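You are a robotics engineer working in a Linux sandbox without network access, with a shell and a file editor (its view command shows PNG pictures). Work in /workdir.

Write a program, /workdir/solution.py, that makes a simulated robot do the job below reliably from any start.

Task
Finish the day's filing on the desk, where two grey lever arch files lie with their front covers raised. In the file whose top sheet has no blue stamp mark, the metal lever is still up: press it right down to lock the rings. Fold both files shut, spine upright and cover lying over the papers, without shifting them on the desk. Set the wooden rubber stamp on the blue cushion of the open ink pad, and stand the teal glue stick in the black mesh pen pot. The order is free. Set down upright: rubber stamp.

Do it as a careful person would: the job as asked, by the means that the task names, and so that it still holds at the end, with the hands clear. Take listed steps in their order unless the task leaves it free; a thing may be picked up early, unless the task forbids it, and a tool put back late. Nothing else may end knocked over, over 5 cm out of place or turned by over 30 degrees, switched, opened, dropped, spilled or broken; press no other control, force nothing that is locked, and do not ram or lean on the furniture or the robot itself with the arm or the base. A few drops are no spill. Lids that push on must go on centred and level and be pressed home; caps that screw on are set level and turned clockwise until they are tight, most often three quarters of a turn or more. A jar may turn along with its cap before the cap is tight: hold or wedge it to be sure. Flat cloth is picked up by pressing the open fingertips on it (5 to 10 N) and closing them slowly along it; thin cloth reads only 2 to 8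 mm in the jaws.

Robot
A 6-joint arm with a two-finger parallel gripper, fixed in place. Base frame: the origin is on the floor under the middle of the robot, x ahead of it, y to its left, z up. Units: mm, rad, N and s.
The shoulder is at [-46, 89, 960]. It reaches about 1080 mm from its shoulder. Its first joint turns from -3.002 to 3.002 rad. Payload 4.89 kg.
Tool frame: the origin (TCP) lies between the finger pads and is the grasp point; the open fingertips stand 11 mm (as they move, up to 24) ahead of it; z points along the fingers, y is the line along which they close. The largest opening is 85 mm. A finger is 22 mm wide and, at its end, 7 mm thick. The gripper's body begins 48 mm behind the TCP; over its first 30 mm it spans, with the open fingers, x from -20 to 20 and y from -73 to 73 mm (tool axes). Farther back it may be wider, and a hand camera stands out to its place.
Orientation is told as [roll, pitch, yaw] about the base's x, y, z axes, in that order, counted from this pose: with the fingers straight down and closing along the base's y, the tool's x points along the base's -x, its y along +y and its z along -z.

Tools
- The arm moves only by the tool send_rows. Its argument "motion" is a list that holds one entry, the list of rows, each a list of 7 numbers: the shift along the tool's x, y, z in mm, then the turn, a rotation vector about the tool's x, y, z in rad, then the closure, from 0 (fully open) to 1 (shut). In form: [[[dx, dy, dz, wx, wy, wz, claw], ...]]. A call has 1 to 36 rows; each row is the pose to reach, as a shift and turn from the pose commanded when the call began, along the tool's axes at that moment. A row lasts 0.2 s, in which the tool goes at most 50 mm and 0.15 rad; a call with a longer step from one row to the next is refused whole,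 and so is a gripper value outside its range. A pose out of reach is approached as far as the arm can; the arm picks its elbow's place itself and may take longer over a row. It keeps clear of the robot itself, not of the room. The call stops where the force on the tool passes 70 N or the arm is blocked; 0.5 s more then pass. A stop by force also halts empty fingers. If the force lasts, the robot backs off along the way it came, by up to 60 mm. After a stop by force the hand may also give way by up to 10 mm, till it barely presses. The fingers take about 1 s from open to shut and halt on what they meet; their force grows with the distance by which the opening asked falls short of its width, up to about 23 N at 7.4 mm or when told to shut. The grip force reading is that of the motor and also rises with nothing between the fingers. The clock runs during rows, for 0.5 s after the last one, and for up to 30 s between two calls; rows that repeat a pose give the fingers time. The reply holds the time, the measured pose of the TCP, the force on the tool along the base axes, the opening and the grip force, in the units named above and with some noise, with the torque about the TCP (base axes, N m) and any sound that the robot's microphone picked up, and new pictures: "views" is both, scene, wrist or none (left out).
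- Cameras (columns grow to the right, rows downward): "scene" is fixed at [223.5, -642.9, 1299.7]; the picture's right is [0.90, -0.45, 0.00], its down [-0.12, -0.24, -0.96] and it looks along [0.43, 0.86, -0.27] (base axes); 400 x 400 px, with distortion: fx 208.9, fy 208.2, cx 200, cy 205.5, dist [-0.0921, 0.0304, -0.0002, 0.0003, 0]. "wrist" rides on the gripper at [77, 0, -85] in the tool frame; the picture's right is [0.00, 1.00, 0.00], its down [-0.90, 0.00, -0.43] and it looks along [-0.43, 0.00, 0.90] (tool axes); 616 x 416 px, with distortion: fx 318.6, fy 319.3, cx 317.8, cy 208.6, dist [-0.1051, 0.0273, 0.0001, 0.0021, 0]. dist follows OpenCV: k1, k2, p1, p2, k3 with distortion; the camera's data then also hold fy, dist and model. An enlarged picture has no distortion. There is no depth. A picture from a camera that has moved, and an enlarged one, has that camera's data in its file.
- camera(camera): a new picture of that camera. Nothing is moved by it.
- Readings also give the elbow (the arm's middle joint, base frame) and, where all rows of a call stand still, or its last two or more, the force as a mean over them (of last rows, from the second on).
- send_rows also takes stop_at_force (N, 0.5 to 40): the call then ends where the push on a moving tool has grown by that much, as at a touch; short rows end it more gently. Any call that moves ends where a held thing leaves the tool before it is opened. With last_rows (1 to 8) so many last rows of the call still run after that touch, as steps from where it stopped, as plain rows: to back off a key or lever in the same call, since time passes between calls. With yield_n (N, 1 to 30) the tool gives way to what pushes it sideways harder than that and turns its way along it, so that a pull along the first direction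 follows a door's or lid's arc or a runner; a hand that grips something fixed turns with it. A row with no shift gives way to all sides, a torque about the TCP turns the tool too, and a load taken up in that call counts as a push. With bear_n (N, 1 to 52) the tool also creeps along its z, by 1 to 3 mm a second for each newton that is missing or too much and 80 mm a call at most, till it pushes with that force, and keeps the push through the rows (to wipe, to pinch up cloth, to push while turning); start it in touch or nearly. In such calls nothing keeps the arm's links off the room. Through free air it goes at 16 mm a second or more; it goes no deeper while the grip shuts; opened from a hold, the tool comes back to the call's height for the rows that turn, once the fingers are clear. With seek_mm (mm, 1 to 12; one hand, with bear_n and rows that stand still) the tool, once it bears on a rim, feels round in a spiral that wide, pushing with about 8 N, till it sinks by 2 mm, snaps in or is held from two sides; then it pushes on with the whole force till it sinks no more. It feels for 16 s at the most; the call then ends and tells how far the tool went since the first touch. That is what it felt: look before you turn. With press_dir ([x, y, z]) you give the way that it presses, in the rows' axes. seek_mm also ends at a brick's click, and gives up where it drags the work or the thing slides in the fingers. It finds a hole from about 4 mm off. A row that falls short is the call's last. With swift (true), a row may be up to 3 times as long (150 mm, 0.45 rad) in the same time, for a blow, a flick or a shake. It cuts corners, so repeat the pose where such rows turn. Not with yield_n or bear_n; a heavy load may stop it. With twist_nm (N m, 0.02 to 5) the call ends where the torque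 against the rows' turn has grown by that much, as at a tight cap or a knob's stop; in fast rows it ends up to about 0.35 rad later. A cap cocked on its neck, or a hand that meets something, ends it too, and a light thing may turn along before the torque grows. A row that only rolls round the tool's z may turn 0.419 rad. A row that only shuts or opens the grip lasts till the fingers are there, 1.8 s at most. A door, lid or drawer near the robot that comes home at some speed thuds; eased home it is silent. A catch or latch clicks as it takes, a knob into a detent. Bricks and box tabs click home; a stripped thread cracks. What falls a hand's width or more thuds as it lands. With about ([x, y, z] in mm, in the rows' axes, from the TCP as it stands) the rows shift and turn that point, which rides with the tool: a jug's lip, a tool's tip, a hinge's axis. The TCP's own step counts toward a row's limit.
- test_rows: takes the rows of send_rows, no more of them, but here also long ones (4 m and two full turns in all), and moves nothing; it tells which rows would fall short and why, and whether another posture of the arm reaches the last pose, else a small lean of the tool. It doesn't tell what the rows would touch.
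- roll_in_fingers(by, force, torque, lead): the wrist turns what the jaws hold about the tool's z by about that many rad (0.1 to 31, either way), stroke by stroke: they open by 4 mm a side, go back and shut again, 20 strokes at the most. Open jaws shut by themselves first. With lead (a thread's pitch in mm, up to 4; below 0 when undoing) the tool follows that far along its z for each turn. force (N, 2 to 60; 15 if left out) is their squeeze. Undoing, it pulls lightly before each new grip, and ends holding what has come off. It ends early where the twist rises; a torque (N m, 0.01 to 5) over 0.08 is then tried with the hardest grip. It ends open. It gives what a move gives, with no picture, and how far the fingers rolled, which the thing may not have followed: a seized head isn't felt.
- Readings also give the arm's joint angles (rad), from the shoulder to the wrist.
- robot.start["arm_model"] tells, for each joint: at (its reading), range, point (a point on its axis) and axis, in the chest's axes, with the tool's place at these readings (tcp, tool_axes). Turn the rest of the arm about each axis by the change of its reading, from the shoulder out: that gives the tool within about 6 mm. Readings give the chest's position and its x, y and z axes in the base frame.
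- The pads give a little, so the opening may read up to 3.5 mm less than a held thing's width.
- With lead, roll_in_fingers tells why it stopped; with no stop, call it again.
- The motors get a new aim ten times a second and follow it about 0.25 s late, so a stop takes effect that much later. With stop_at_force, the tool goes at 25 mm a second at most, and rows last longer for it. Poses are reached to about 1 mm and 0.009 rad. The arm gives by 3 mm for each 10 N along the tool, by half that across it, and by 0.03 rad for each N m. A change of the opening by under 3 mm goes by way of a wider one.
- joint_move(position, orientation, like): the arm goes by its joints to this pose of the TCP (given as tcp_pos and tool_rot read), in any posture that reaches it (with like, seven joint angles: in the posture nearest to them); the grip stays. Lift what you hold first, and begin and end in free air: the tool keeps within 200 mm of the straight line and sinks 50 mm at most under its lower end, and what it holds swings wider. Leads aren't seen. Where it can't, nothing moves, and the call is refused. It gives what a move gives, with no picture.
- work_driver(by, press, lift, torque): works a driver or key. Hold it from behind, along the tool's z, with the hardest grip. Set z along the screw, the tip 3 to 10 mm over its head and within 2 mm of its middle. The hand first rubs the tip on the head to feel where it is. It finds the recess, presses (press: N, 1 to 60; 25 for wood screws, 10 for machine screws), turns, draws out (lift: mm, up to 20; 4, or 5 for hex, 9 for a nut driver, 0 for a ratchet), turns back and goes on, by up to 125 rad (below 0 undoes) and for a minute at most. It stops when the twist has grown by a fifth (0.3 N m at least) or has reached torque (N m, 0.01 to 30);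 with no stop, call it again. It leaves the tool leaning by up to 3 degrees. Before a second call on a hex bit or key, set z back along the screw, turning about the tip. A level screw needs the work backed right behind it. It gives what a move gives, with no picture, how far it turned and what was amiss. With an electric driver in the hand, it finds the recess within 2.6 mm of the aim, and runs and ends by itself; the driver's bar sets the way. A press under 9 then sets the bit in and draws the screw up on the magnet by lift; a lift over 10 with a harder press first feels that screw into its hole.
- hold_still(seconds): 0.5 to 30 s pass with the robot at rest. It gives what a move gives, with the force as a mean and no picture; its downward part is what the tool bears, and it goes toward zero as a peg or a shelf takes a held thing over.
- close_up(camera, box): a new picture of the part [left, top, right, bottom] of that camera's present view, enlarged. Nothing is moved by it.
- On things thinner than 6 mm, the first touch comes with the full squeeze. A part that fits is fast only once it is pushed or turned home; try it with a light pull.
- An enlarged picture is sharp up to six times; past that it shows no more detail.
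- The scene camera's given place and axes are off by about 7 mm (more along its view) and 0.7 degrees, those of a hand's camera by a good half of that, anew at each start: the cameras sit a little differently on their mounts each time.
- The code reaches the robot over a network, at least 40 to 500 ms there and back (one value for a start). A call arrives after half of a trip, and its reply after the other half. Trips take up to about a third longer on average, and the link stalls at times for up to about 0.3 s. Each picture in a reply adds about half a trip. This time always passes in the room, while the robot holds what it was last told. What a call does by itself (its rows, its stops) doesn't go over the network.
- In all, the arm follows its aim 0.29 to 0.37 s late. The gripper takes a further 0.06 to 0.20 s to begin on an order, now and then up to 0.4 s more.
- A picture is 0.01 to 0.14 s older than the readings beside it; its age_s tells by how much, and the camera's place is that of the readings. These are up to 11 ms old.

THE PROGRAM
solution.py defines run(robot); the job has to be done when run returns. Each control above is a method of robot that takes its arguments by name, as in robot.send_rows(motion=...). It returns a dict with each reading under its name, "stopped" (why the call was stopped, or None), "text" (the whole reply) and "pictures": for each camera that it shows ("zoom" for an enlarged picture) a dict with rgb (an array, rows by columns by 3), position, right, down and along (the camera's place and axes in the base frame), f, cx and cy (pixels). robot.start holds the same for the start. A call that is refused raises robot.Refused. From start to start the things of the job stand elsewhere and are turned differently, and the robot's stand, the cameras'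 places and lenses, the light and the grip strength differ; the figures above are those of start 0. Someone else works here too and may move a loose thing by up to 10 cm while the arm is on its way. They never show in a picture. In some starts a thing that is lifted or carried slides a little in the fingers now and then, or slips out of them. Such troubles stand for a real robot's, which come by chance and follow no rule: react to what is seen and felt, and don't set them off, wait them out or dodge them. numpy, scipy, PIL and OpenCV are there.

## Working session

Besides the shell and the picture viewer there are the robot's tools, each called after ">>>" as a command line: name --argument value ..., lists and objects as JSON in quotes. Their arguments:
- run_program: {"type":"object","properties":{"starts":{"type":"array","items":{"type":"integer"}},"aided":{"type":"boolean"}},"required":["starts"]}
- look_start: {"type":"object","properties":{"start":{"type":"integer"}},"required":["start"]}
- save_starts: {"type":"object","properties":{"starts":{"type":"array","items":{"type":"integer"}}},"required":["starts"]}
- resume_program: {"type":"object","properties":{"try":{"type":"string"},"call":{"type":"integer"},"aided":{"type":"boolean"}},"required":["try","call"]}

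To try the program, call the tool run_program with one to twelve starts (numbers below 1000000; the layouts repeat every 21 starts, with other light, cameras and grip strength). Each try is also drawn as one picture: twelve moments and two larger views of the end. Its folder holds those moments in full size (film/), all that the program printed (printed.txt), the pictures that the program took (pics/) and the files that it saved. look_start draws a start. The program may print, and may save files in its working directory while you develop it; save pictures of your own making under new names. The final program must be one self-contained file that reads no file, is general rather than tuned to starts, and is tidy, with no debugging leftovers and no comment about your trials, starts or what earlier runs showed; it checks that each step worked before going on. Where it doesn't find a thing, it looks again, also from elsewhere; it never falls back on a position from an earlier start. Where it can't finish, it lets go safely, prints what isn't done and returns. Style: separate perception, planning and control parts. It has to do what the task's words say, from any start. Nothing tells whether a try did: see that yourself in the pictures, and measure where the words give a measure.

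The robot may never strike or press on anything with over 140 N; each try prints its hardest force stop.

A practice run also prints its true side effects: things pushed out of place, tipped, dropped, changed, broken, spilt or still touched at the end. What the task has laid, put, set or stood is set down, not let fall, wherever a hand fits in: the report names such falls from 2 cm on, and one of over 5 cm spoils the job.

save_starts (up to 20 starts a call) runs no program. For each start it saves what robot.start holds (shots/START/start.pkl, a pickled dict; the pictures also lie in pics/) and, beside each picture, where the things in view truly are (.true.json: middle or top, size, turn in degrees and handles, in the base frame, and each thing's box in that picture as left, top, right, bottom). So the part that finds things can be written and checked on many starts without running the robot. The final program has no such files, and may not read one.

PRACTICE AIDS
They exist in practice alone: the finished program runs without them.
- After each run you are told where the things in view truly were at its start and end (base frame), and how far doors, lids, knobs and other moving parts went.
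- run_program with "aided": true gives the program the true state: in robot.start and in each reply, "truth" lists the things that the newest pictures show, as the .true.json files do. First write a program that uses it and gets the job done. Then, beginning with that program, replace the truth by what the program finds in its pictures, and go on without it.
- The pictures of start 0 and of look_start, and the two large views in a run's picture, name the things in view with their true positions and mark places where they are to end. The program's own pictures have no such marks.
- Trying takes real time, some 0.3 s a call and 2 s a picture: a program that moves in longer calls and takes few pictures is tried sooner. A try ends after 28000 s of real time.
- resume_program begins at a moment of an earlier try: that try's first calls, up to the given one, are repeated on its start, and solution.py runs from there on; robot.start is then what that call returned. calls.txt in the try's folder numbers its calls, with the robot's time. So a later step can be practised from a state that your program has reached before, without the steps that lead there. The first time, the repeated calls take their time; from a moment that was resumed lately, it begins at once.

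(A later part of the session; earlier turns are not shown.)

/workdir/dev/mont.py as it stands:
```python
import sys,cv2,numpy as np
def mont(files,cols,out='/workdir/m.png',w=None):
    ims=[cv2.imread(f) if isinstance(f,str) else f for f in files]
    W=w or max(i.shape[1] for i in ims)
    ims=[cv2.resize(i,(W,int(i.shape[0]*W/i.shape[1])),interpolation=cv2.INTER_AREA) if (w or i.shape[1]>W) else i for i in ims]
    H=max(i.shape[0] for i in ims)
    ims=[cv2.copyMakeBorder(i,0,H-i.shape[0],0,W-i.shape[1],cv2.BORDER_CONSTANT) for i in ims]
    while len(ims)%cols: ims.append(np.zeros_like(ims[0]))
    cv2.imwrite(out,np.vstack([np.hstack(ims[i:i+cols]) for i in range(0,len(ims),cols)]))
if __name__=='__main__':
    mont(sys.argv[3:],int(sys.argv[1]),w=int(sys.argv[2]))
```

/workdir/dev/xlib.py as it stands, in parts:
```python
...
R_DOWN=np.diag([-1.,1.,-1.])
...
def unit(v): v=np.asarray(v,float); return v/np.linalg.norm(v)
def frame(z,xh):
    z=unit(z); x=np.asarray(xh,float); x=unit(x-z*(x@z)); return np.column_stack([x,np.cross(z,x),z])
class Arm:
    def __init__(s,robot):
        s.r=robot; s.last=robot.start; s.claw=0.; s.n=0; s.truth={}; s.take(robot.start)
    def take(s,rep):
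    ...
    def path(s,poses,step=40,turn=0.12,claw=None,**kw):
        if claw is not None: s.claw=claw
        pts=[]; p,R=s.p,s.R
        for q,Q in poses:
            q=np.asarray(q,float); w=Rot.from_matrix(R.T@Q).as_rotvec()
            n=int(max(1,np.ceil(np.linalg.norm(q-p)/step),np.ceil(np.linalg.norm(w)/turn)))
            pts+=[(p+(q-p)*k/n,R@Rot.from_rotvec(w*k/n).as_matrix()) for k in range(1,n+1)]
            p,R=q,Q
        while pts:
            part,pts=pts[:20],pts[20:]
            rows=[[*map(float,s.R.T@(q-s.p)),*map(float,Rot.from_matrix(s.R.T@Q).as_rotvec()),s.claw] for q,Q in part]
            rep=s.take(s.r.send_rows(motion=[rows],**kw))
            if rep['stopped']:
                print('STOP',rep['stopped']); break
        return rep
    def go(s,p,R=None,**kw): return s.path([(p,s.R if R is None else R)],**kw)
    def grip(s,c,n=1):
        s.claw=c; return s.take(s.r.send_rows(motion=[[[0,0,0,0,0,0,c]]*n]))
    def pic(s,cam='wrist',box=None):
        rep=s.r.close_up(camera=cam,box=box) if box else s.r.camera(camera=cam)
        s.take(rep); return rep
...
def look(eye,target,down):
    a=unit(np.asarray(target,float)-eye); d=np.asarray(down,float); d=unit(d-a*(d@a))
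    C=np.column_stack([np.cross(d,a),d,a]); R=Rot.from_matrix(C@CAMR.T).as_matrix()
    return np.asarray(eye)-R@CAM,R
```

View /workdir/m.png

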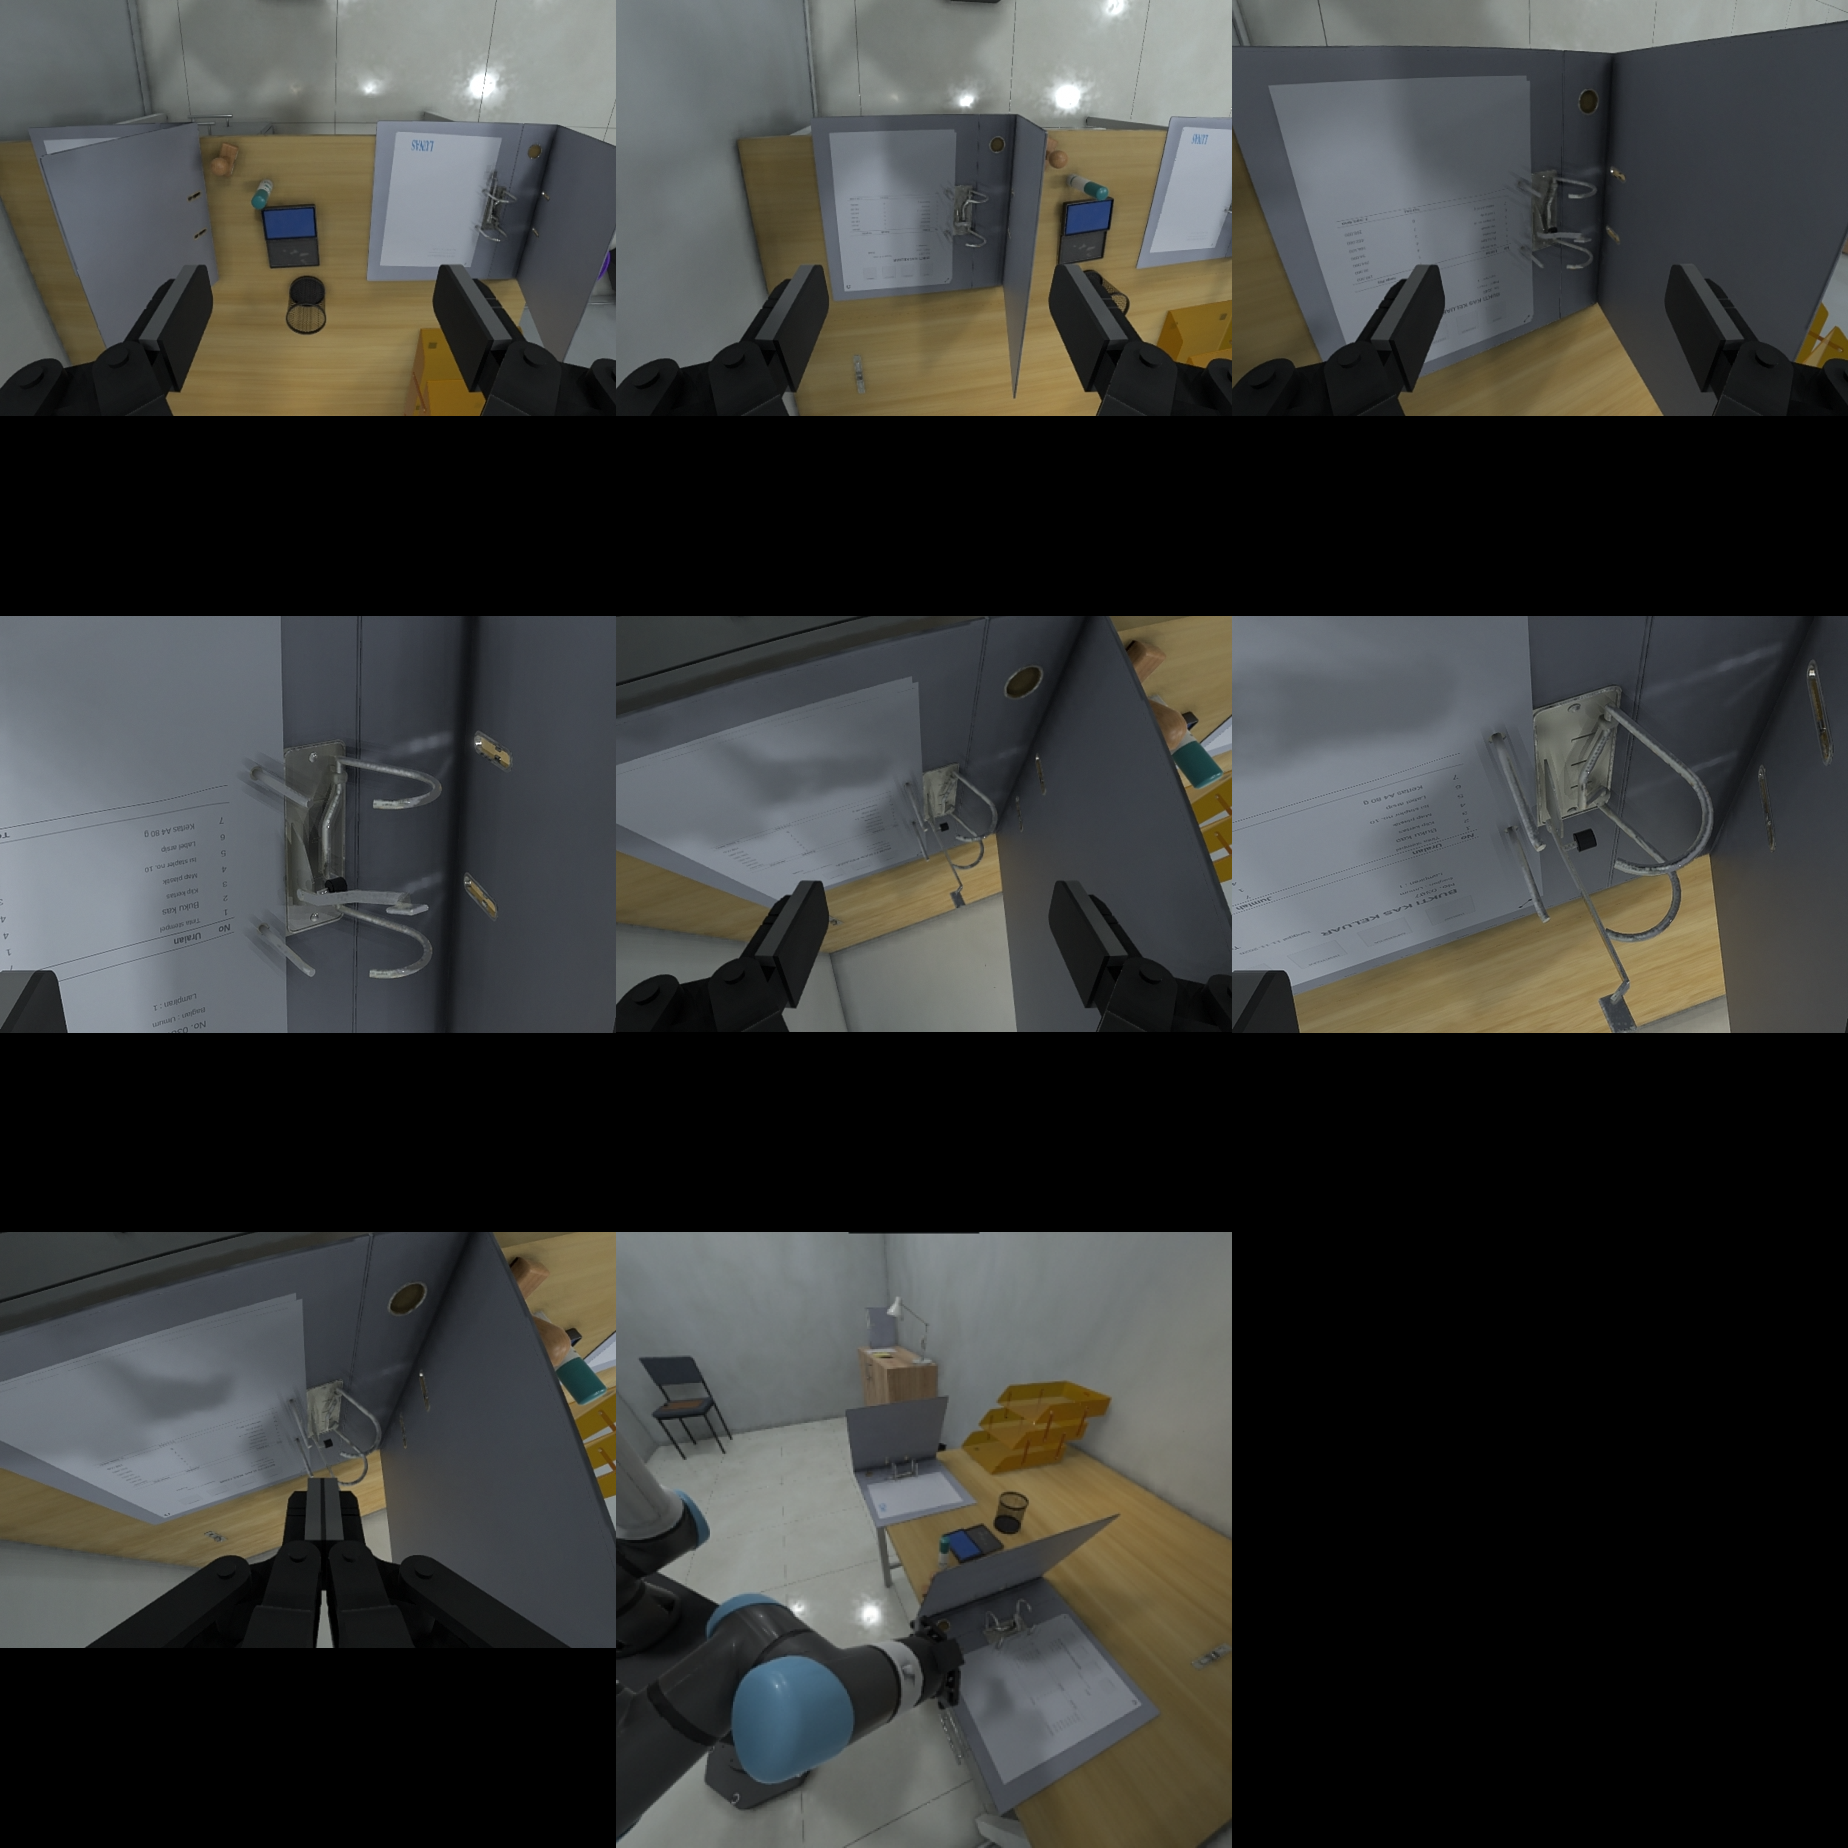

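```bash
cd /workdir/dev && sed -i 's/    H=max(i.shape\[0\] for i in ims)/    H=int(np.median([i.shape[0] for i in ims])); ims=[cv2.resize(i,(int(i.shape[1]*H\/i.shape[0]),H),interpolation=cv2.INTER_AREA) if i.shape[0]>H else i for i in ims]/' mont.py && cat > x2.py <<'E'
def run(robot):
    A=Arm(robot)
    sp=A.truth['voucher file spine']; u=unit(sp['axis']); v=np.cross([0,0,1],u); z=np.array([0,0,1.])
    D=np.column_stack([u,v,z]); o=np.array(sp['pivot'])
    F=lambda a,b,c:o+D@np.array([a,b,c],float)
    def st(tag,r,pic=True):
        if pic: A.pic('scene')
        T=A.truth; g=lambda n:T.get('voucher file '+n,{}).get('now')
        print(tag,np.round(D.T@(A.p+24*A.R[:,2]-o),1),'F',np.round(D.T@r['force'],1),[g(n) for n in('lever','arches','spine','cover')],np.round(D.T@(np.array(T['voucher file spine']['pivot'])-o)),[l for l in r['text'].split('\n') if 'sound' in l or 'hear' in l])
    A.go(A.p+[0,0,100],claw=1.)
    R=frame(D@[np.tan(.3),np.tan(.35),-1],-v)
    tip=lambda p:p-24*R[:,2]
    def arc(th,r=92,off=7):
        t=np.radians(th); return tip(F(19-r*np.cos(t)+off,-48.5,17+r*np.sin(t)))
    p=arc(76)
    A.go(F(-100,-150,350),R); A.go(p-100*R[:,2]); A.pic(); r=A.go(p); st(76,r); A.pic()
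    for th in (66,56,46,36,26,18,12,6):
        r=A.go(arc(th,off=7*np.sin(np.radians(th))),step=8); st(th,r)
    for k in range(6):
        r=A.go(A.p-[0,0,3],stop_at_force=15); st('dn',r)
        if r['stopped']: break
    A.pic()
    r=A.go(A.p-80*R[:,2]); st('up',r); A.pic('wrist',[200,120,420,290])
    A.go(F(-100,-150,350))
E
cat xlib.py x2.py > ../solution.py
```

```text
(no output)
```

>>> run_program --starts '[6]' --aided true

```text
start 6: the program ran to its end; ended at 28 s after 40 calls; force stops 0; side effects: none; picture: runs/004_start6/film.png
truly, at the start (base frame, mm): voucher file lever middle [376.0, -714.0, 814.0], turned to 68.0 degrees (shut 0.0, open 68.0); voucher file spine middle [431.0, -663.0, 751.0], turned to 0.0 degrees (shut 90.0, open 0.0); bill file spine middle [918.0, -176.0, 751.0], turned to 0.0 degrees (shut 90.0, open 0.0); rubber stamp middle [418.0, -524.0, 789.0], turned 115.0 degrees; ink pad top [593.0, -535.0, 764.0], turned -131.0 degrees; glue stick middle [507.0, -511.0, 798.0], turned 172.0 degrees; pen pot middle [740.0, -635.0, 799.0], turned -141.0 degrees; voucher file cover middle [422.0, -667.0, 887.0], turned to 108.0 degrees (shut 101.0, open 0.0); voucher file arches middle [396.0, -693.0, 789.0], turned to 24.0 degrees (shut 0.0, open 25.0); ink pad middle [620.0, -559.0, 758.0], turned -131.0 degrees; voucher file middle [304.0, -785.0, 776.0], turned -135.0 degrees; cash voucher middle [305.0, -782.0, 753.0], its own corners [[267.0, -610.0, 753.0], [119.0, -759.0, 753.0], [330.0, -969.0, 753.0], [478.0, -819.0, 753.0]], 100% lying open; cash voucher middle [308.0, -784.0, 753.0], its own corners [[273.0, -611.0, 753.0], [122.0, -758.0, 753.0], [329.0, -971.0, 753.0], [480.0, -825.0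, 753.0]], 100% lying open; cash voucher middle [308.0, -788.0, 754.0], its own corners [[273.0, -616.0, 753.0], [123.0, -763.0, 753.0], [330.0, -975.0, 753.0], [481.0, -829.0, 753.0]], 100% lying open
truly, at the end (base frame, mm): voucher file lever middle [346.0, -681.0, 768.0], turned to -0.0 degrees (shut 0.0, open 68.0); voucher file spine middle [424.0, -652.0, 751.0], turned to 0.0 degrees (shut 90.0, open 0.0); bill file spine middle [918.0, -176.0, 751.0], turned to 0.0 degrees (shut 90.0, open 0.0); ink pad top [593.0, -535.0, 764.0], turned -131.0 degrees; glue stick middle [507.0, -511.0, 798.0], turned 172.0 degrees; pen pot middle [740.0, -635.0, 799.0], turned -141.0 degrees; voucher file cover middle [415.0, -656.0, 887.0], turned to 108.0 degrees (shut 101.0, open 0.0); voucher file arches middle [379.0, -692.0, 787.0], turned to -0.0 degrees (shut 0.0, open 25.0); cash voucher middle [299.0, -773.0, 753.0], its own corners [[260.0, -601.0, 753.0], [112.0, -751.0, 753.0], [324.0, -959.0, 753.0], [471.0, -809.0, 753.0]], 100% lying open; cash voucher middle [301.0, -775.0, 753.0], its own corners [[265.0, -602.0, 753.0], [116.0, -750.0, 753.0], [324.0, -961.0, 753.0], [474.0, -814.0, 753.0]], 100% lying open; cash voucher middle [302.0, -779.0, 754.0], its own corners [[265.0, -607.0, 753.0], [116.0, -755.0, 753.0], [326.0, -966.0, 753.0], [475.0, -818.0, 753.0]], 100% lying open; voucher file middle [296.0, -774.0, 776.0], turned -135.0 degrees; voucher file lower eyelet spring middle [436.0, -632.0, 789.0], slid to -0.0 (shut 0.0, open 2.0); voucher file upper eyelet spring middle [439.0, -635.0, 789.0], slid to 0.0 (shut 0.0, open 2.0)
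truly, parts that move: voucher file lever turns from 0 (shut) to 68 (open) degrees: 68 at the start, -0 to 68 on the way, -0 at the end; voucher file spine turns from 90 (shut) to 0 (open) degrees: 0 at the start, 0 to 0 on the way, 0 at the end; bill file spine turns from 90 (shut) to 0 (open) degrees: 0 at the start, 0 to 0 on the way, 0 at the end; voucher file cover turns from 101 (shut) to 0 (open) degrees: 108 at the start, 108 to 108 on the way, 108 at the end; voucher file arches turns from 0 (shut) to 25 (open) degrees: 24 at the start, -0 to 24 on the way, -0 at the end; compressor bar near jaw slides from 0 (shut) to -2 (open) mm: 0.6 at the start, 0.6 to 0.6 on the way, 0.6 at the end; voucher file upper eyelet spring slides from 0 (shut) to 2 (open) mm: 0 at the start, 0 to 0 on the way, 0 at the end; voucher file lower eyelet spring slides from 0 (shut) to 2 (open) mm: -0 at the start, -0 to -0 on the way, -0 at the end
76 [  5.6 -46.5 105.9] F [-0.2  0.2  0.1] [68.0, 24.0, 0.0, 108.0] [0. 0. 0.] []
66 [-14.2 -50.4 100. ] F [0.7 0.8 1.3] [60.6, 21.1, 0.0, 108.0] [0. 0. 0.] []
56 [-26.9 -50.1  92.4] F [ 0.3 -1.6  0.6] [52.6, 17.6, 0.0, 108.0] [-1.  1.  0.] []
46 [-40.  -47.6  83.6] F [ 1.  -1.   1.9] [44.6, 13.9, 0.0, 108.0] [-4.  2.  0.] []
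36 [-48.6 -48.7  70.7] F [ 1.4 -0.4  2.8] [35.5, 9.7, 0.0, 108.0] [-4.  2.  0.] []
26 [-62.4 -49.   58.6] F [2.7 0.6 3.1] [26.6, 5.9, 0.0, 108.0] [-9.  2.  0.] []
18 [-67.4 -48.4  44.4] F [ 0.7 -0.8  1.3] [17.6, 2.8, 0.0, 108.0] [-10.   3.   0.] []
12 [-68.7 -49.   36.4] F [-0.3 -0.   0.4] [-0.0, -0.0, 0.0, 108.0] [-10.   3.   0.] []
6 [-72.  -48.7  26.5] F [-0.2  0.1  0.9] [-0.0, -0.0, 0.0, 108.0] [-10.   3.   0.] []
dn [-71.9 -48.8  23.3] F [-0.4 -0.8 -1. ] [-0.0, -0.0, 0.0, 108.0] [-10.   3.   0.] []
dn [-72.  -48.6  20. ] F [-0.3  0.3 -0.2] [-0.0, -0.0, 0.0, 108.0] [-10.   3.   0.] []
dn [-71.6 -48.7  17.1] F [ 1.1 -0.4  1.6] [-0.0, -0.0, 0.0, 108.0] [-10.   3.   0.] []
dn [-71.2 -48.3  16.2] F [ 0.6 -0.3  5.1] [-0.0, -0.0, 0.0, 108.0] [-10.   3.   0.] []
dn [-71.3 -48.3  16.1] F [-2.3  0.1 11.2] [-0.0, -0.0, 0.0, 108.0] [-10.   3.   0.] []
dn [-71.3 -48.3  16. ] F [-0.3  1.1 17.6] [-0.0, -0.0, 0.0, 108.0] [-10.   3.   0.] []
up [-94.  -72.2  77.8] F [0.  0.3 0.2] [-0.0, -0.0, 0.0, 108.0] [-12.   2.   0.] []
```

```bash
cd /workdir/dev && python3 - <<'E'
s=open('xlib.py').read()
s=s.replace("s.take(robot.start)","s.take(robot.start); s.cp,s.cR=s.p,s.R")
s=s.replace("pts=[]; p,R=s.p,s.R","pts=[]; p,R=s.cp,s.cR")
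s=s.replace("s.R.T@(q-s.p)),*map(float,Rot.from_matrix(s.R.T@Q)","s.cR.T@(q-s.cp)),*map(float,Rot.from_matrix(s.cR.T@Q)")
s=s.replace("""            if rep['stopped']:
                print('STOP',rep['stopped']); break""","""            s.cp,s.cR=part[-1]
            if rep['stopped']:
                s.cp,s.cR=s.p,s.R
                print('STOP',rep['stopped']); break""")
s=s.replace("s.R if R is None","s.cR if R is None")
s+='''
class FF:
    def __init__(s,A,name):
        s.A=A; s.name=name; sp=A.truth[name+' file spine']; s.u=unit(sp['axis']); s.z=np.array([0,0,1.]); s.v=np.cross(s.z,s.u)
        s.D=np.column_stack([s.u,s.v,s.z]); s.o=np.array(sp['pivot'],float)
    def __call__(s,a,b,c): return s.o+s.D@np.array([a,b,c],float)
    def st(s,tag,r,pic='scene'):
        A=s.A
        if pic: A.pic(pic)
        T=A.truth; g=lambda n:T.get(s.name+' file '+n,{}).get('now')
        known=('t:','tcp','tool','force:','wrist','opening','grasp','joint','elbow','chest','truth')
        print(tag,np.round(s.D.T@(A.p+24*A.R[:,2]-s.o),1),'e',np.round(s.D.T@(A.p-A.cp),1),'F',np.round(s.D.T@r['force'],1),[g(n) for n in('lever','spine','cover')],np.round(s.D.T@(np.array(T[s.name+' file spine']['pivot'])-s.o))[:2],[l[:80] for l in r['text'].split('\\n') if not l.startswith(known)] or '')
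'''
open('xlib.py','w').write(s)
E
cat > x3.py <<'E'
def run(robot):
    A=Arm(robot); A.claw=1.; A.pic('scene')
    F=FF(A,'voucher'); D=F.D
    R=frame(D@[np.tan(.3),0,-1],-F.u)
    tip=lambda p:p-24*R[:,2]
    def cov(ph,s=255,off=8,al=108):
        a=np.radians(ph); b=np.radians(ph+al)
        return tip(F(-60,70*np.cos(a)+s*np.cos(b)+off*np.sin(b),70*np.sin(a)+s*np.sin(b)-off*np.cos(b)))
    A.go(F(-100,-100,400),R); A.go(F(-100,40,400)); r=A.go(cov(0,off=25)); F.st('0',r)
    for ph in (2,6,10,14,18,25,32,40,50,60,70,80):
        r=A.go(cov(ph),step=10); F.st(ph,r)
    A.go(A.cp+[0,0,150]); A.pic(); A.pic('scene',[150,170,400,400])
E
cat xlib.py x3.py > ../solution.py
```

```text
(no output)
```

>>> resume_program --try "runs/004_start6" --call 40 --aided true

```text
start 6: the program ran to its end; ended at 54 s after 32 calls; force stops 0; side effects: none; picture: runs/005_start6/film.png
truly, at the start (base frame, mm): voucher file lever middle [376.0, -714.0, 814.0], turned to 68.0 degrees (shut 0.0, open 68.0); voucher file spine middle [431.0, -663.0, 751.0], turned to 0.0 degrees (shut 90.0, open 0.0); bill file spine middle [918.0, -176.0, 751.0], turned to 0.0 degrees (shut 90.0, open 0.0); rubber stamp middle [418.0, -524.0, 789.0], turned 115.0 degrees; ink pad top [593.0, -535.0, 764.0], turned -131.0 degrees; glue stick middle [507.0, -511.0, 798.0], turned 172.0 degrees; pen pot middle [740.0, -635.0, 799.0], turned -141.0 degrees; voucher file cover middle [422.0, -667.0, 887.0], turned to 108.0 degrees (shut 101.0, open 0.0); voucher file arches middle [396.0, -693.0, 789.0], turned to 24.0 degrees (shut 0.0, open 25.0); ink pad middle [620.0, -559.0, 758.0], turned -131.0 degrees; voucher file middle [304.0, -785.0, 776.0], turned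 -135.0 degrees; cash voucher middle [305.0, -782.0, 753.0], its own corners [[267.0, -610.0, 753.0], [119.0, -759.0, 753.0], [330.0, -969.0, 753.0], [478.0, -819.0, 753.0]], 100% lying open; cash voucher middle [308.0, -784.0, 753.0], its own corners [[273.0, -611.0, 753.0], [122.0, -758.0, 753.0], [329.0, -971.0, 753.0], [480.0, -825.0, 753.0]], 100% lying open; cash voucher middle [308.0, -788.0, 754.0], its own corners [[273.0, -616.0, 753.0], [123.0, -763.0, 753.0], [330.0, -975.0, 753.0], [481.0, -829.0, 753.0]], 100% lying open
truly, at the end (base frame, mm): voucher file spine middle [395.0, -681.0, 786.0], turned to 93.3 degrees (shut 90.0, open 0.0); bill file spine middle [918.0, -176.0, 751.0], turned to 0.0 degrees (shut 90.0, open 0.0); pen pot middle [740.0, -635.0, 799.0], turned -141.0 degrees; voucher file cover middle [293.0, -778.0, 788.0], turned to 100.2 degrees (shut 101.0, open 0.0); voucher file middle [294.0, -777.0, 776.0], turned -135.0 degrees; voucher file arches middle [377.0, -695.0, 787.0], turned to -0.0 degrees (shut 0.0, open 25.0)
truly, parts that move: voucher file lever turns from 0 (shut) to 68 (open) degrees: 68 at the start, -0 to 68 on the way, -0 at the end; voucher file spine turns from 90 (shut) to 0 (open) degrees: 0 at the start, 0 to 93.3 on the way, 93.3 at the end; bill file spine turns from 90 (shut) to 0 (open) degrees: 0 at the start, 0 to 0 on the way, 0 at the end; voucher file cover turns from 101 (shut) to 0 (open) degrees: 108 at the start, 100.2 to 108 on the way, 100.2 at the end; voucher file arches turns from 0 (shut) to 25 (open) degrees: 24 at the start, -0 to 24 on the way, -0 at the end; compressor bar near jaw slides from 0 (shut) to -2 (open) mm: 0.6 at the start, 0.6 to 0.6 on the way, 0.6 at the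 end
0 [-60.3   8.3 248. ] e [-0.2 -6.8 -2.3] F [0.7 0.6 0.4] [-0.0, 0.0, 108.0] [0. 0.] 
2 [-61.1 -14.7 242.6] e [-1.  -5.  -2.2] F [-0.1  0.4  0.3] [-0.0, 3.7, 108.0] [0. 0.] 
6 [-62.  -30.8 241.4] e [-1.9 -4.  -2.2] F [0.6 0.4 0. ] [-0.0, 7.3, 108.0] [0. 0.] 
10 [-61.6 -47.8 238.3] e [-1.5 -4.1 -2.8] F [0.3 0.  0.5] [-0.0, 11.2, 108.0] [0. 0.] 
14 [-62.4 -63.2 234. ] e [-2.3 -2.8 -3.5] F [-0.6  0.2  0.2] [-0.0, 15.0, 108.0] [0. 0.] 
18 [-62.1 -79.4 229.6] e [-2.  -2.6 -3.1] F [ 0.5 -0.1  0. ] [-0.0, 26.0, 108.0] [0. 0.] 
25 [ -61.  -107.   220.2] e [-0.9 -2.4 -1.4] F [-0.6  0.1  0.2] [-0.0, 93.3, 100.2] [-1. -4.] ['heard: thud']
32 [ -59.4 -133.3  206.1] e [ 0.7 -2.5 -1.1] F [-0.3  0.6  0.2] [-0.0, 93.3, 100.2] [-1. -4.] 
40 [ -59.5 -160.1  186.9] e [ 0.6 -1.8 -0. ] F [-0.3 -0.   0.4] [-0.0, 93.3, 100.2] [-1. -4.] 
50 [ -62.1 -191.8  155.2] e [-2.1 -3.3 -1.4] F [-0.2  0.1  0.8] [-0.0, 93.3, 100.2] [-1. -4.] 
60 [ -60.2 -215.2  118.4] e [-0.2 -2.4 -3.1] F [ 0.7 -0.3  0.1] [-0.0, 93.3, 100.2] [-1. -4.] 
70 [ -60.9 -232.5   81.6] e [-0.9 -1.9 -1.1] F [-0.   0.8  0.5] [-0.0, 93.3, 100.2] [-1. -4.] 
80 [ -61.1 -244.7   39.4] e [-1.1 -3.2 -2. ] F [-0.4  0.   0.2] [-0.0, 93.3, 100.2] [-1. -4.]
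```

```bash
cd /workdir; python3 dev/mont.py 2 616 $(ls runs/005_start6/pics/*.png | tail -n 2)
```

```text
(no output)
```

View /workdir/m.png

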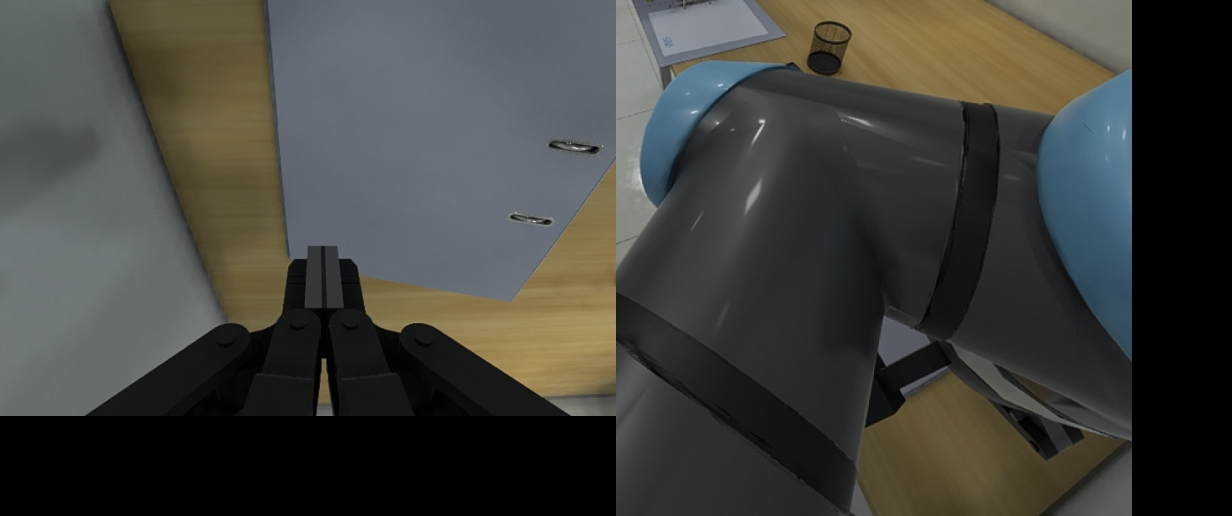

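```bash
cd /workdir/dev && python3 - <<'E'
s=open('xlib.py').read()
s=s.replace("""    def grip(s""","""    def fine(s,p,R=None,**kw):
        R=s.cR if R is None else R
        s.go(p,R,**kw); s.cp,s.cR=s.p,s.R; return s.go(p,R)
    def grip(s""")
open('xlib.py','w').write(s)
E
cat > x4.py <<'E'
def run(robot):
    A=Arm(robot); A.claw=1.
    F=FF(A,'voucher'); D=F.D
    A.go(A.p+[0,0,100])
    p,R=look(F(-60,-230,230),F(-20,-45,70),F.v); A.go(F(-100,-150,350),R); A.go(p,R); A.pic('wrist',[230,130,400,250])
    R=frame(D@[np.tan(.3),np.tan(.35),-1],-F.v)
    def arc(th,r):
        t=np.radians(th); return F(19-r*np.cos(t),-48.5,17+r*np.sin(t))-R@[0,7,24]
    p=arc(78,97)
    A.fine(p-60*R[:,2],R); r=A.go(p); F.st(78,r)
    for th in (66,56,46,36,26,16,6):
        r=A.go(arc(th,97-(68-th)*.08),step=8); F.st(th,r)
    r=A.go(A.cp-[0,0,20],stop_at_force=6); F.st('dn',r)
    r=A.go(A.cp+[0,0,15]); r=A.go(A.cp-80*R[:,2]); F.st('up',r)
    F=FF(A,'voucher')
    g=np.radians(35); zt=D@[np.cos(g),0,-np.sin(g)]
    def fork(ph,s=150,d=-175+2,n=0):
        a=np.radians(ph); b=np.radians(ph+108)
        t=D@[0,np.cos(b),np.sin(b)]; nn=D@[0,np.sin(b),-np.cos(b)]
        Q=frame(zt,-t)
        return F(d,70*np.cos(a),70*np.sin(a))+s*t+n*nn,Q
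    A.go(F(-260,-100,200)); p,Q=fork(0,d=-260); A.claw=1-32/85; A.fine(p,Q); A.pic(); r=A.go(*fork(0),step=10); F.st('in',r); A.pic(); print(r['opening'],r['joint angles'])
    prev=0
    for ph in (10,20,30,45,60,70,76,82,88,94):
        r=A.path([fork(x) for x in np.arange(prev+2,ph+1e-3,2)]+[fork(ph)]); prev=ph; F.st(ph,r,'wrist')
    print(r['joint angles'])
    r=A.go(A.cp-60*F.u,step=10); F.st('out',r,'wrist')
    A.go(A.cp+[0,0,150]); R=frame(D@[.3,0,-1],-F.u); A.claw=1
    A.fine(F(0,-60,110)-24*R[:,2],R)
    r=A.go(A.cp-[0,0,70],stop_at_force=6); F.st('press',r,'wrist'); r=A.go(A.cp+[0,0,150]);F.st('end',r,'wrist')
E
cat xlib.py x4.py > ../solution.py
```

```text
(no output)
```

>>> run_program --starts '[6]' --aided true

```text
start 6: the program ran to its end; ended at 65 s after 63 calls; force stops 0; side effects: near file was pushed out of place; voucher was pushed out of place; voucher was pushed out of place; voucher was pushed out of place; near file cover is still touched; picture: runs/006_start6/film.png
truly, at the start (base frame, mm): voucher file lever middle [376.0, -714.0, 814.0], turned to 68.0 degrees (shut 0.0, open 68.0); voucher file spine middle [431.0, -663.0, 751.0], turned to 0.0 degrees (shut 90.0, open 0.0); bill file spine middle [918.0, -176.0, 751.0], turned to 0.0 degrees (shut 90.0, open 0.0); rubber stamp middle [418.0, -524.0, 789.0], turned 115.0 degrees; ink pad top [593.0, -535.0, 764.0], turned -131.0 degrees; glue stick middle [507.0, -511.0, 798.0], turned 172.0 degrees; pen pot middle [740.0, -635.0, 799.0], turned -141.0 degrees; voucher file cover middle [422.0, -667.0, 887.0], turned to 108.0 degrees (shut 101.0, open 0.0); voucher file arches middle [396.0, -693.0, 789.0], turned to 24.0 degrees (shut 0.0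, open 25.0); ink pad middle [620.0, -559.0, 758.0], turned -131.0 degrees; voucher file middle [304.0, -785.0, 776.0], turned -135.0 degrees; cash voucher middle [305.0, -782.0, 753.0], its own corners [[267.0, -610.0, 753.0], [119.0, -759.0, 753.0], [330.0, -969.0, 753.0], [478.0, -819.0, 753.0]], 100% lying open; cash voucher middle [308.0, -784.0, 753.0], its own corners [[273.0, -611.0, 753.0], [122.0, -758.0, 753.0], [329.0, -971.0, 753.0], [480.0, -825.0, 753.0]], 100% lying open; cash voucher middle [308.0, -788.0, 754.0], its own corners [[273.0, -616.0, 753.0], [123.0, -763.0, 753.0], [330.0, -975.0, 753.0], [481.0, -829.0, 753.0]], 100% lying open
truly, at the end (base frame, mm): voucher file lever middle [493.0, -731.0, 768.0], turned to -0.0 degrees (shut 0.0, open 68.0); voucher file spine middle [537.0, -678.0, 781.0], turned to 56.4 degrees (shut 90.0, open 0.0); rubber stamp middle [419.0, -520.0, 789.0], turned 116.0 degrees; ink pad top [593.0, -535.0, 764.0], turned -131.0 degrees; glue stick middle [507.0, -511.0, 798.0], turned 172.0 degrees; pen pot middle [744.0, -625.0, 799.0], turned -140.0 degrees; voucher file cover middle [526.0, -721.0, 938.0], turned to 59.8 degrees (shut 101.0, open 0.0); voucher file lower eyelet spring middle [531.0, -675.0, 845.0], slid to 0.0 (shut 0.0, open 2.0); voucher file upper eyelet spring middle [535.0, -676.0, 845.0], slid to -0.0 (shut 0.0, open 2.0); voucher file arches middle [526.0, -721.0, 787.0], turned to -0.0 degrees (shut 0.0, open 25.0); voucher file middle [508.0, -836.0, 776.0], turned -99.0 degrees; cash voucher middle [507.0, -832.0, 753.0], its own corners [[376.0, -714.0, 753.0], [341.0, -921.0, 753.0], [634.0, -970.0, 753.0], [669.0, -763.0, 753.0]], 100% lying open; cash voucher middle [508.0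, -833.0, 753.0], its own corners [[381.0, -711.0, 753.0], [341.0, -917.0, 753.0], [633.0, -973.0, 753.0], [673.0, -767.0, 753.0]], 100% lying open; cash voucher middle [511.0, -836.0, 754.0], its own corners [[385.0, -714.0, 753.0], [344.0, -920.0, 753.0], [636.0, -977.0, 753.0], [676.0, -771.0, 753.0]], 100% lying open; ink pad middle [620.0, -559.0, 758.0], turned -131.0 degrees
truly, parts that move: voucher file lever turns from 0 (shut) to 68 (open) degrees: 68 at the start, -0 to 68 on the way, -0 at the end; voucher file spine turns from 90 (shut) to 0 (open) degrees: 0 at the start, 0 to 70.1 on the way, 56.4 at the end; bill file spine turns from 90 (shut) to 0 (open) degrees: 0 at the start, 0 to 0 on the way, 0 at the end; voucher file cover turns from 101 (shut) to 0 (open) degrees: 108 at the start, 59.8 to 108 on the way, 59.8 at the end; voucher file arches turns from 0 (shut) to 25 (open) degrees: 24 at the start, -0 to 24 on the way, -0 at the end; voucher file lower eyelet spring slides from 0 (shut) to 2 (open) mm: 0 at the start, 0 to 0 on the way, 0 at the end; voucher file upper eyelet spring slides from 0 (shut) to 2 (open) mm: -0 at the start, -0 to -0 on the way, -0 at the end; top desk pedestal drawer slides from 0 (shut) to 455 (open) mm: 0 at the start, 0 to 0 on the way, 0 at the end
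4] F [ 1.8 -0.8  2.3] [35.6, 0.0, 108.0] [-2.  1.] 
26 [-60.1 -51.7  62.1] e [-1.6 -3.2  1.9] F [2.3 0.6 2.8] [27.2, 0.0, 108.0] [-2.  1.] 
16 [-64.7 -52.1  45.2] e [-1.2 -3.6  0.5] F [ 1.1 -1.2  0.9] [16.3, 0.0, 108.0] [-2.  1.] 
6 [-67.2 -51.7  29.3] e [-1.4 -3.1  0.6] F [-0.5  0.1 -0.5] [-0.0, 0.0, 108.0] [-2.  1.] 
STOP stopped in row 1: the force on the tool changed by as much as was asked; the commanded pose now lies on the row's line, as far along as the tool got
dn [-66.9 -52.1  18.9] e [0. 0. 0.] F [-0.6 -0.4 -0.5] [-0.0, 0.0, 108.0] [-5.  1.] ['stopped in row 1: the force on the tool changed by as much as was asked; the com']
up [-86.  -77.4 106.4] e [3.2 1.1 0.3] F [0.1 0.3 1.6] [-0.0, 0.0, 108.0] [-5.  1.] 
in [-165.8   35.6  136.9] e [-10.4   6.3   9.6] F [-0.6  0.4  0.3] [-0.0, 0.0, 107.8] [0. 0.] 
32.0 [-1.723, 0.333, 0.0, 2.281, 2.981, 0.756, -1.059]
10 [-153.3   14.2  145.2] e [ 2.  10.1 15.9] F [-0.4 -0.4 -0.6] [-0.0, 0.0, 108.0] [0. 0.] 
20 [-141.4   -8.6  149.4] e [14.  12.4 22.6] F [-0.2  0.6 -0.3] [-0.0, 5.8, 108.0] [ 1. -1.] 
30 [-130.2  -32.2  150.6] e [25.1 13.2 30.5] F [-0.6 -0.2 -0.1] [-0.0, 13.4, 108.0] [ 1. -1.] 
45 [-114.2  -63.   141.9] e [41.2 15.6 39.6] F [ 0.2 -0.6  0.4] [-0.0, 26.6, 108.0] [14. -1.] 
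60 [-98.4 -93.7 125.6] e [56.8 12.1 48.8] F [-1.7  0.4  2.9] [-0.0, 37.2, 108.0] [30. -6.] 
70 [ -90.3 -112.9  111.1] e [64.6  7.1 54.7] F [-1.8 -0.9  6.2] [-0.0, 46.5, 108.0] [ 42. -11.] 
76 [ -87.6 -120.6   99. ] e [67.4  6.3 56.3] F [-2.3 -1.2  4.5] [-0.0, 52.3, 108.0] [47. -9.] 
82 [ -84.2 -129.3   86.2] e [70.9  2.9 57.9] F [-1.9 -1.8  2.2] [-0.0, 58.4, 108.0] [53. -8.] 
88 [ -81.6 -135.9   73.3] e [73.4  0.  59.6] F [-0.4  0.1  2.3] [-0.0, 64.1, 108.0] [57. -6.] 
94 [ -78.1 -142.1   59.6] e [77.  -3.9 60.9] F [0.2 0.8 1.8] [-0.0, 69.8, 108.0] [63. -6.] 
[-1.785, 0.77, 0.0, 1.758, 2.838, 0.71, 0.363]
out [-129.8 -170.5   67. ] e [ 85.4 -32.3  68.4] F [ 0.9 -0.2 -0.1] [-0.0, 70.1, 105.5] [ 13. -34.] 
STOP stopped in row 4: the held thing left the tool; the commanded pose is now the measured one
STOP stopped in row 2: the force on the tool changed by as much as was asked; the commanded pose now lies on the row's line, as far along as the tool got
press [ -2.6 -62.5  67.6] e [0. 0. 0.] F [ 0.5 -0.1  0.8] [-0.0, 58.7, 108.0] [ 88. 151.] ['stopped in row 2: the force on the tool changed by as much as was asked; the com']
end [ -1.7 -59.9 219.2] e [0.8 2.8 1.6] F [-1.4  0.8 -1.3] [-0.0, 56.4, 59.8] [102.  81.] ['heard: thud']
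```

```bash
cd /workdir; head -8 runs/006_start6/printed.txt; sed -n 20,36p runs/006_start6/calls.txt; ls runs/006_start6/pics | grep png | tr '\n' ' '; python3 - <<'E'
import json,glob,numpy as np
for f in sorted(glob.glob('runs/006_start6/pics/*wrist.json'))[1:6]:
    d=json.load(open(f)); print(f[-14:],d['position'],d['right'],d['along'])
E
python3 dev/mont.py 3 500 runs/006_start6/pics/*zoom.png $(ls runs/006_start6/pics/*wrist.png | sed -n 2,3p)
```

```text
78 [  3.5 -50.6 113.2] e [-2.  -2.1 -0.8] F [0.  0.6 0.3] [68.0, 0.0, 108.0] [0. 0.] 
66 [-15.4 -50.2 106.9] e [-1.7 -1.7 -0.7] F [ 1.3 -0.2  0.4] [62.1, 0.0, 108.0] [0. 0.] 
56 [-27.5 -50.7  98.6] e [ 0.5 -2.1 -0.1] F [1.1 0.4 0.7] [53.9, 0.0, 108.0] [0. 0.] 
46 [-42.2 -51.   88.5] e [-1.8 -2.4  0.9] F [1.1 0.2 1.9] [45.0, 0.0, 108.0] [-2.  1.] 
36 [-52.4 -51.5  75. ] e [-1.7 -3.   0.4] F [ 1.8 -0.8  2.3] [35.6, 0.0, 108.0] [-2.  1.] 
26 [-60.1 -51.7  62.1] e [-1.6 -3.2  1.9] F [2.3 0.6 2.8] [27.2, 0.0, 108.0] [-2.  1.] 
16 [-64.7 -52.1  45.2] e [-1.2 -3.6  0.5] F [ 1.1 -1.2  0.9] [16.3, 0.0, 108.0] [-2.  1.] 
6 [-67.2 -51.7  29.3] e [-1.4 -3.1  0.6] F [-0.5  0.1 -0.5] [-0.0, 0.0, 108.0] [-2.  1.] 
20 19.0 s camera
21 20.3 s send_rows
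22 20.3 s camera
23 21.8 s send_rows
24 21.9 s camera
25 22.8 s send_rows
26 24.1 s send_rows
27 24.2 s camera
28 25.9 s send_rows
29 29.2 s send_rows
30 30.1 s send_rows
31 30.1 s camera
32 32.6 s send_rows
33 32.7 s camera
34 32.8 s camera
35 34.7 s send_rows
36 34.8 s camera
000_scene.png 000_wrist.png 005_zoom.png 009_scene.png 011_scene.png 013_scene.png 015_scene.png 017_scene.png 019_scene.png 021_scene.png 023_scene.png 025_scene.png 028_scene.png 033_wrist.png 035_scene.png 036_wrist.png 038_wrist.png 040_wrist.png 043_wrist.png 045_wrist.png 048_wrist.png 050_wrist.png 052_wrist.png 055_wrist.png 057_wrist.png 059_wrist.png 062_wrist.png 068_wrist.png 070_wrist.png 033_wrist.json [107.0, -451.3, 907.2] [0.4749, 0.8798, 0.0213] [0.8553, -0.4557, -0.2465]
036_wrist.json [191.9, -475.1, 898.8] [0.4749, 0.8797, 0.0216] [0.8552, -0.4557, -0.247]
038_wrist.json [193.3, -486.2, 907.8] [0.5729, 0.8023, 0.1679] [0.8121, -0.5277, -0.2491]
040_wrist.json [194.8, -499.7, 915.5] [0.6474, 0.6988, 0.3041] [0.7621, -0.5879, -0.2713]
043_wrist.json [194.7, -516.1, 921.5] [0.6964, 0.5828, 0.4189] [0.7115, -0.6368, -0.2969]
```

View /workdir/m.png

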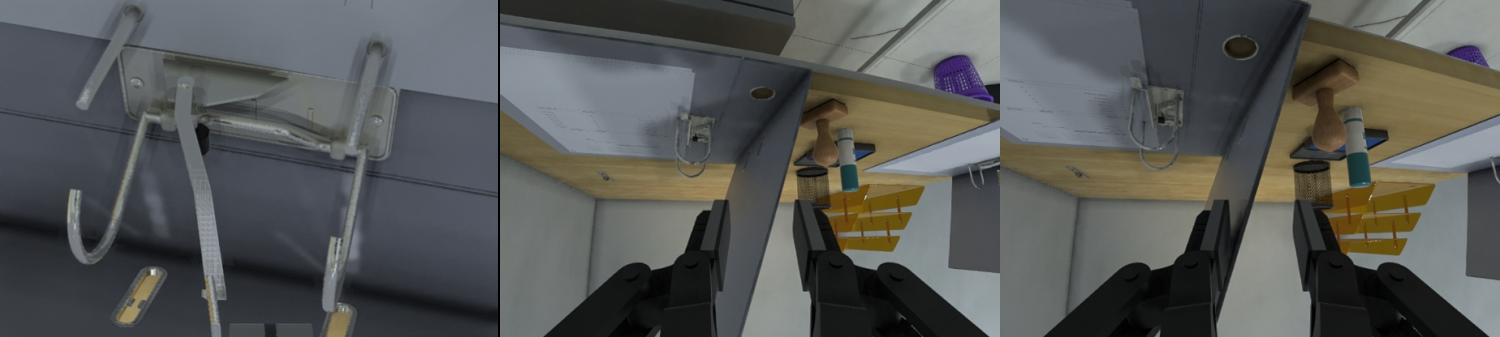

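```bash
cd /workdir/dev && cat > x5.py <<'E'
def run(robot):
    A=Arm(robot); A.claw=1.
    u=unit([1,-1,0]); D=np.column_stack([u,np.cross([0,0,1],u),[0,0,1]]); o=np.array([400.,-681,751]); F=lambda *a:o+D@np.array(a,float)
    g=np.radians(35); zt=D@[np.cos(g),0,-np.sin(g)]
    t=D@[0,np.cos(1.885),np.sin(1.885)]; Q=frame(zt,-t)
    def rep(tag,r):
        w=A.pic()['pictures']['wrist']; C=np.column_stack([w['right'],w['down'],w['along']])@CAMR.T
        an=lambda a,b:round(np.degrees(Rot.from_matrix(a.T@b).magnitude()),1)
        print(tag,r['tool_rot'],'meas-cam',an(A.R,C),'cmd-cam',an(A.cR,C),r['joint angles'],r['text'][:60])
    rep('s',robot.start)
    rep('a',A.go(F(-260,24,143),Q))
    rep('b',A.take(robot.joint_move(position=list(F(-260,24,143)),orientation=list(Rot.from_matrix(Q@R_DOWN).as_euler('xyz')))))
E
cat xlib.py x5.py > ../solution.py
```

```text
(no output)
```

>>> resume_program --try "runs/006_start6" --call 28

```text
start 6: the program ran to its end; ended at 35 s after 5 calls; force stops 0; side effects: none; picture: runs/007_start6/film.png
truly, at the start (base frame, mm): voucher file lever middle [376.0, -714.0, 814.0], turned to 68.0 degrees (shut 0.0, open 68.0); voucher file spine middle [431.0, -663.0, 751.0], turned to 0.0 degrees (shut 90.0, open 0.0); bill file spine middle [918.0, -176.0, 751.0], turned to 0.0 degrees (shut 90.0, open 0.0); rubber stamp middle [418.0, -524.0, 789.0], turned 115.0 degrees; ink pad top [593.0, -535.0, 764.0], turned -131.0 degrees; glue stick middle [507.0, -511.0, 798.0], turned 172.0 degrees; pen pot middle [740.0, -635.0, 799.0], turned -141.0 degrees; voucher file cover middle [422.0, -667.0, 887.0], turned to 108.0 degrees (shut 101.0, open 0.0); voucher file arches middle [396.0, -693.0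, 789.0], turned to 24.0 degrees (shut 0.0, open 25.0); ink pad middle [620.0, -559.0, 758.0], turned -131.0 degrees; voucher file middle [304.0, -785.0, 776.0], turned -135.0 degrees; cash voucher middle [305.0, -782.0, 753.0], its own corners [[267.0, -610.0, 753.0], [119.0, -759.0, 753.0], [330.0, -969.0, 753.0], [478.0, -819.0, 753.0]], 100% lying open; cash voucher middle [308.0, -784.0, 753.0], its own corners [[273.0, -611.0, 753.0], [122.0, -758.0, 753.0], [329.0, -971.0, 753.0], [480.0, -825.0, 753.0]], 100% lying open; cash voucher middle [308.0, -788.0, 754.0], its own corners [[273.0, -616.0, 753.0], [123.0, -763.0, 753.0], [330.0, -975.0, 753.0], [481.0, -829.0, 753.0]], 100% lying open
truly, at the end (base frame, mm): voucher file lever middle [351.0, -688.0, 768.0], turned to -0.0 degrees (shut 0.0, open 68.0); voucher file spine middle [428.0, -659.0, 751.0], turned to 0.0 degrees (shut 90.0, open 0.0); bill file spine middle [918.0, -176.0, 751.0], turned to 0.0 degrees (shut 90.0, open 0.0); rubber stamp middle [418.0, -524.0, 789.0], turned 115.0 degrees; ink pad top [593.0, -535.0, 764.0], turned -131.0 degrees; glue stick middle [507.0, -511.0, 798.0], turned 172.0 degrees; pen pot middle [740.0, -635.0, 799.0], turned -141.0 degrees; voucher file cover middle [419.0, -663.0, 887.0], turned to 108.0 degrees (shut 101.0, open 0.0); voucher file arches middle [383.0, -699.0, 787.0], turned to -0.0 degrees (shut 0.0, open 25.0); voucher file middle [301.0, -781.0, 776.0], turned -135.0 degrees; cash voucher middle [302.0, -779.0, 753.0], its own corners [[264.0, -607.0, 753.0], [116.0, -756.0, 753.0], [327.0, -965.0, 753.0], [475.0, -816.0, 753.0]], 100% lying open; cash voucher middle [305.0, -781.0, 753.0], its own corners [[270.0, -608.0, 753.0],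 [119.0, -754.0, 753.0], [326.0, -967.0, 753.0], [477.0, -821.0, 753.0]], 100% lying open; cash voucher middle [306.0, -785.0, 754.0], its own corners [[271.0, -613.0, 753.0], [120.0, -759.0, 753.0], [327.0, -972.0, 753.0], [478.0, -826.0, 753.0]], 100% lying open; ink pad middle [620.0, -559.0, 758.0], turned -131.0 degrees
truly, parts that move: voucher file lever turns from 0 (shut) to 68 (open) degrees: 68 at the start, -0 to 68 on the way, -0 at the end; voucher file spine turns from 90 (shut) to 0 (open) degrees: 0 at the start, 0 to 0 on the way, 0 at the end; bill file spine turns from 90 (shut) to 0 (open) degrees: 0 at the start, 0 to 0 on the way, 0 at the end; voucher file cover turns from 101 (shut) to 0 (open) degrees: 108 at the start, 108 to 108 on the way, 108 at the end; voucher file arches turns from 0 (shut) to 25 (open) degrees: 24 at the start, -0 to 24 on the way, -0 at the end; compressor bar near jaw slides from 0 (shut) to -2 (open) mm: 0.6 at the start, 0.6 to 0.6 on the way, 0.6 at the end
s [-0.321, -0.317, 0.888] meas-cam 0.1 cmd-cam 0.1 [-1.834, 0.271, 0.0, 1.791, 1.906, 1.148, -2.704] t: 25.9
tcp_pos: [148.6, -566.5, 950.9]
tool_rot: [-0.321, -
a [0.028, -0.874, -0.51] meas-cam 0.1 cmd-cam 34.6 [-1.941, 0.185, 0.0, 2.349, 2.656, 0.703, -1.388] t: 29.3
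tcp_pos: [205.3, -507.3, 912.9]
tool_rot: [0.028, -0
b [0.489, -0.866, -1.393] meas-cam 0.1 cmd-cam 0.1 [-1.878, 0.293, 0.0, 2.072, -0.195, -0.754, 2.684] t: 34.8
tcp_pos: [233.3, -480.0, 893.9]
tool_rot: [0.489, -0
```

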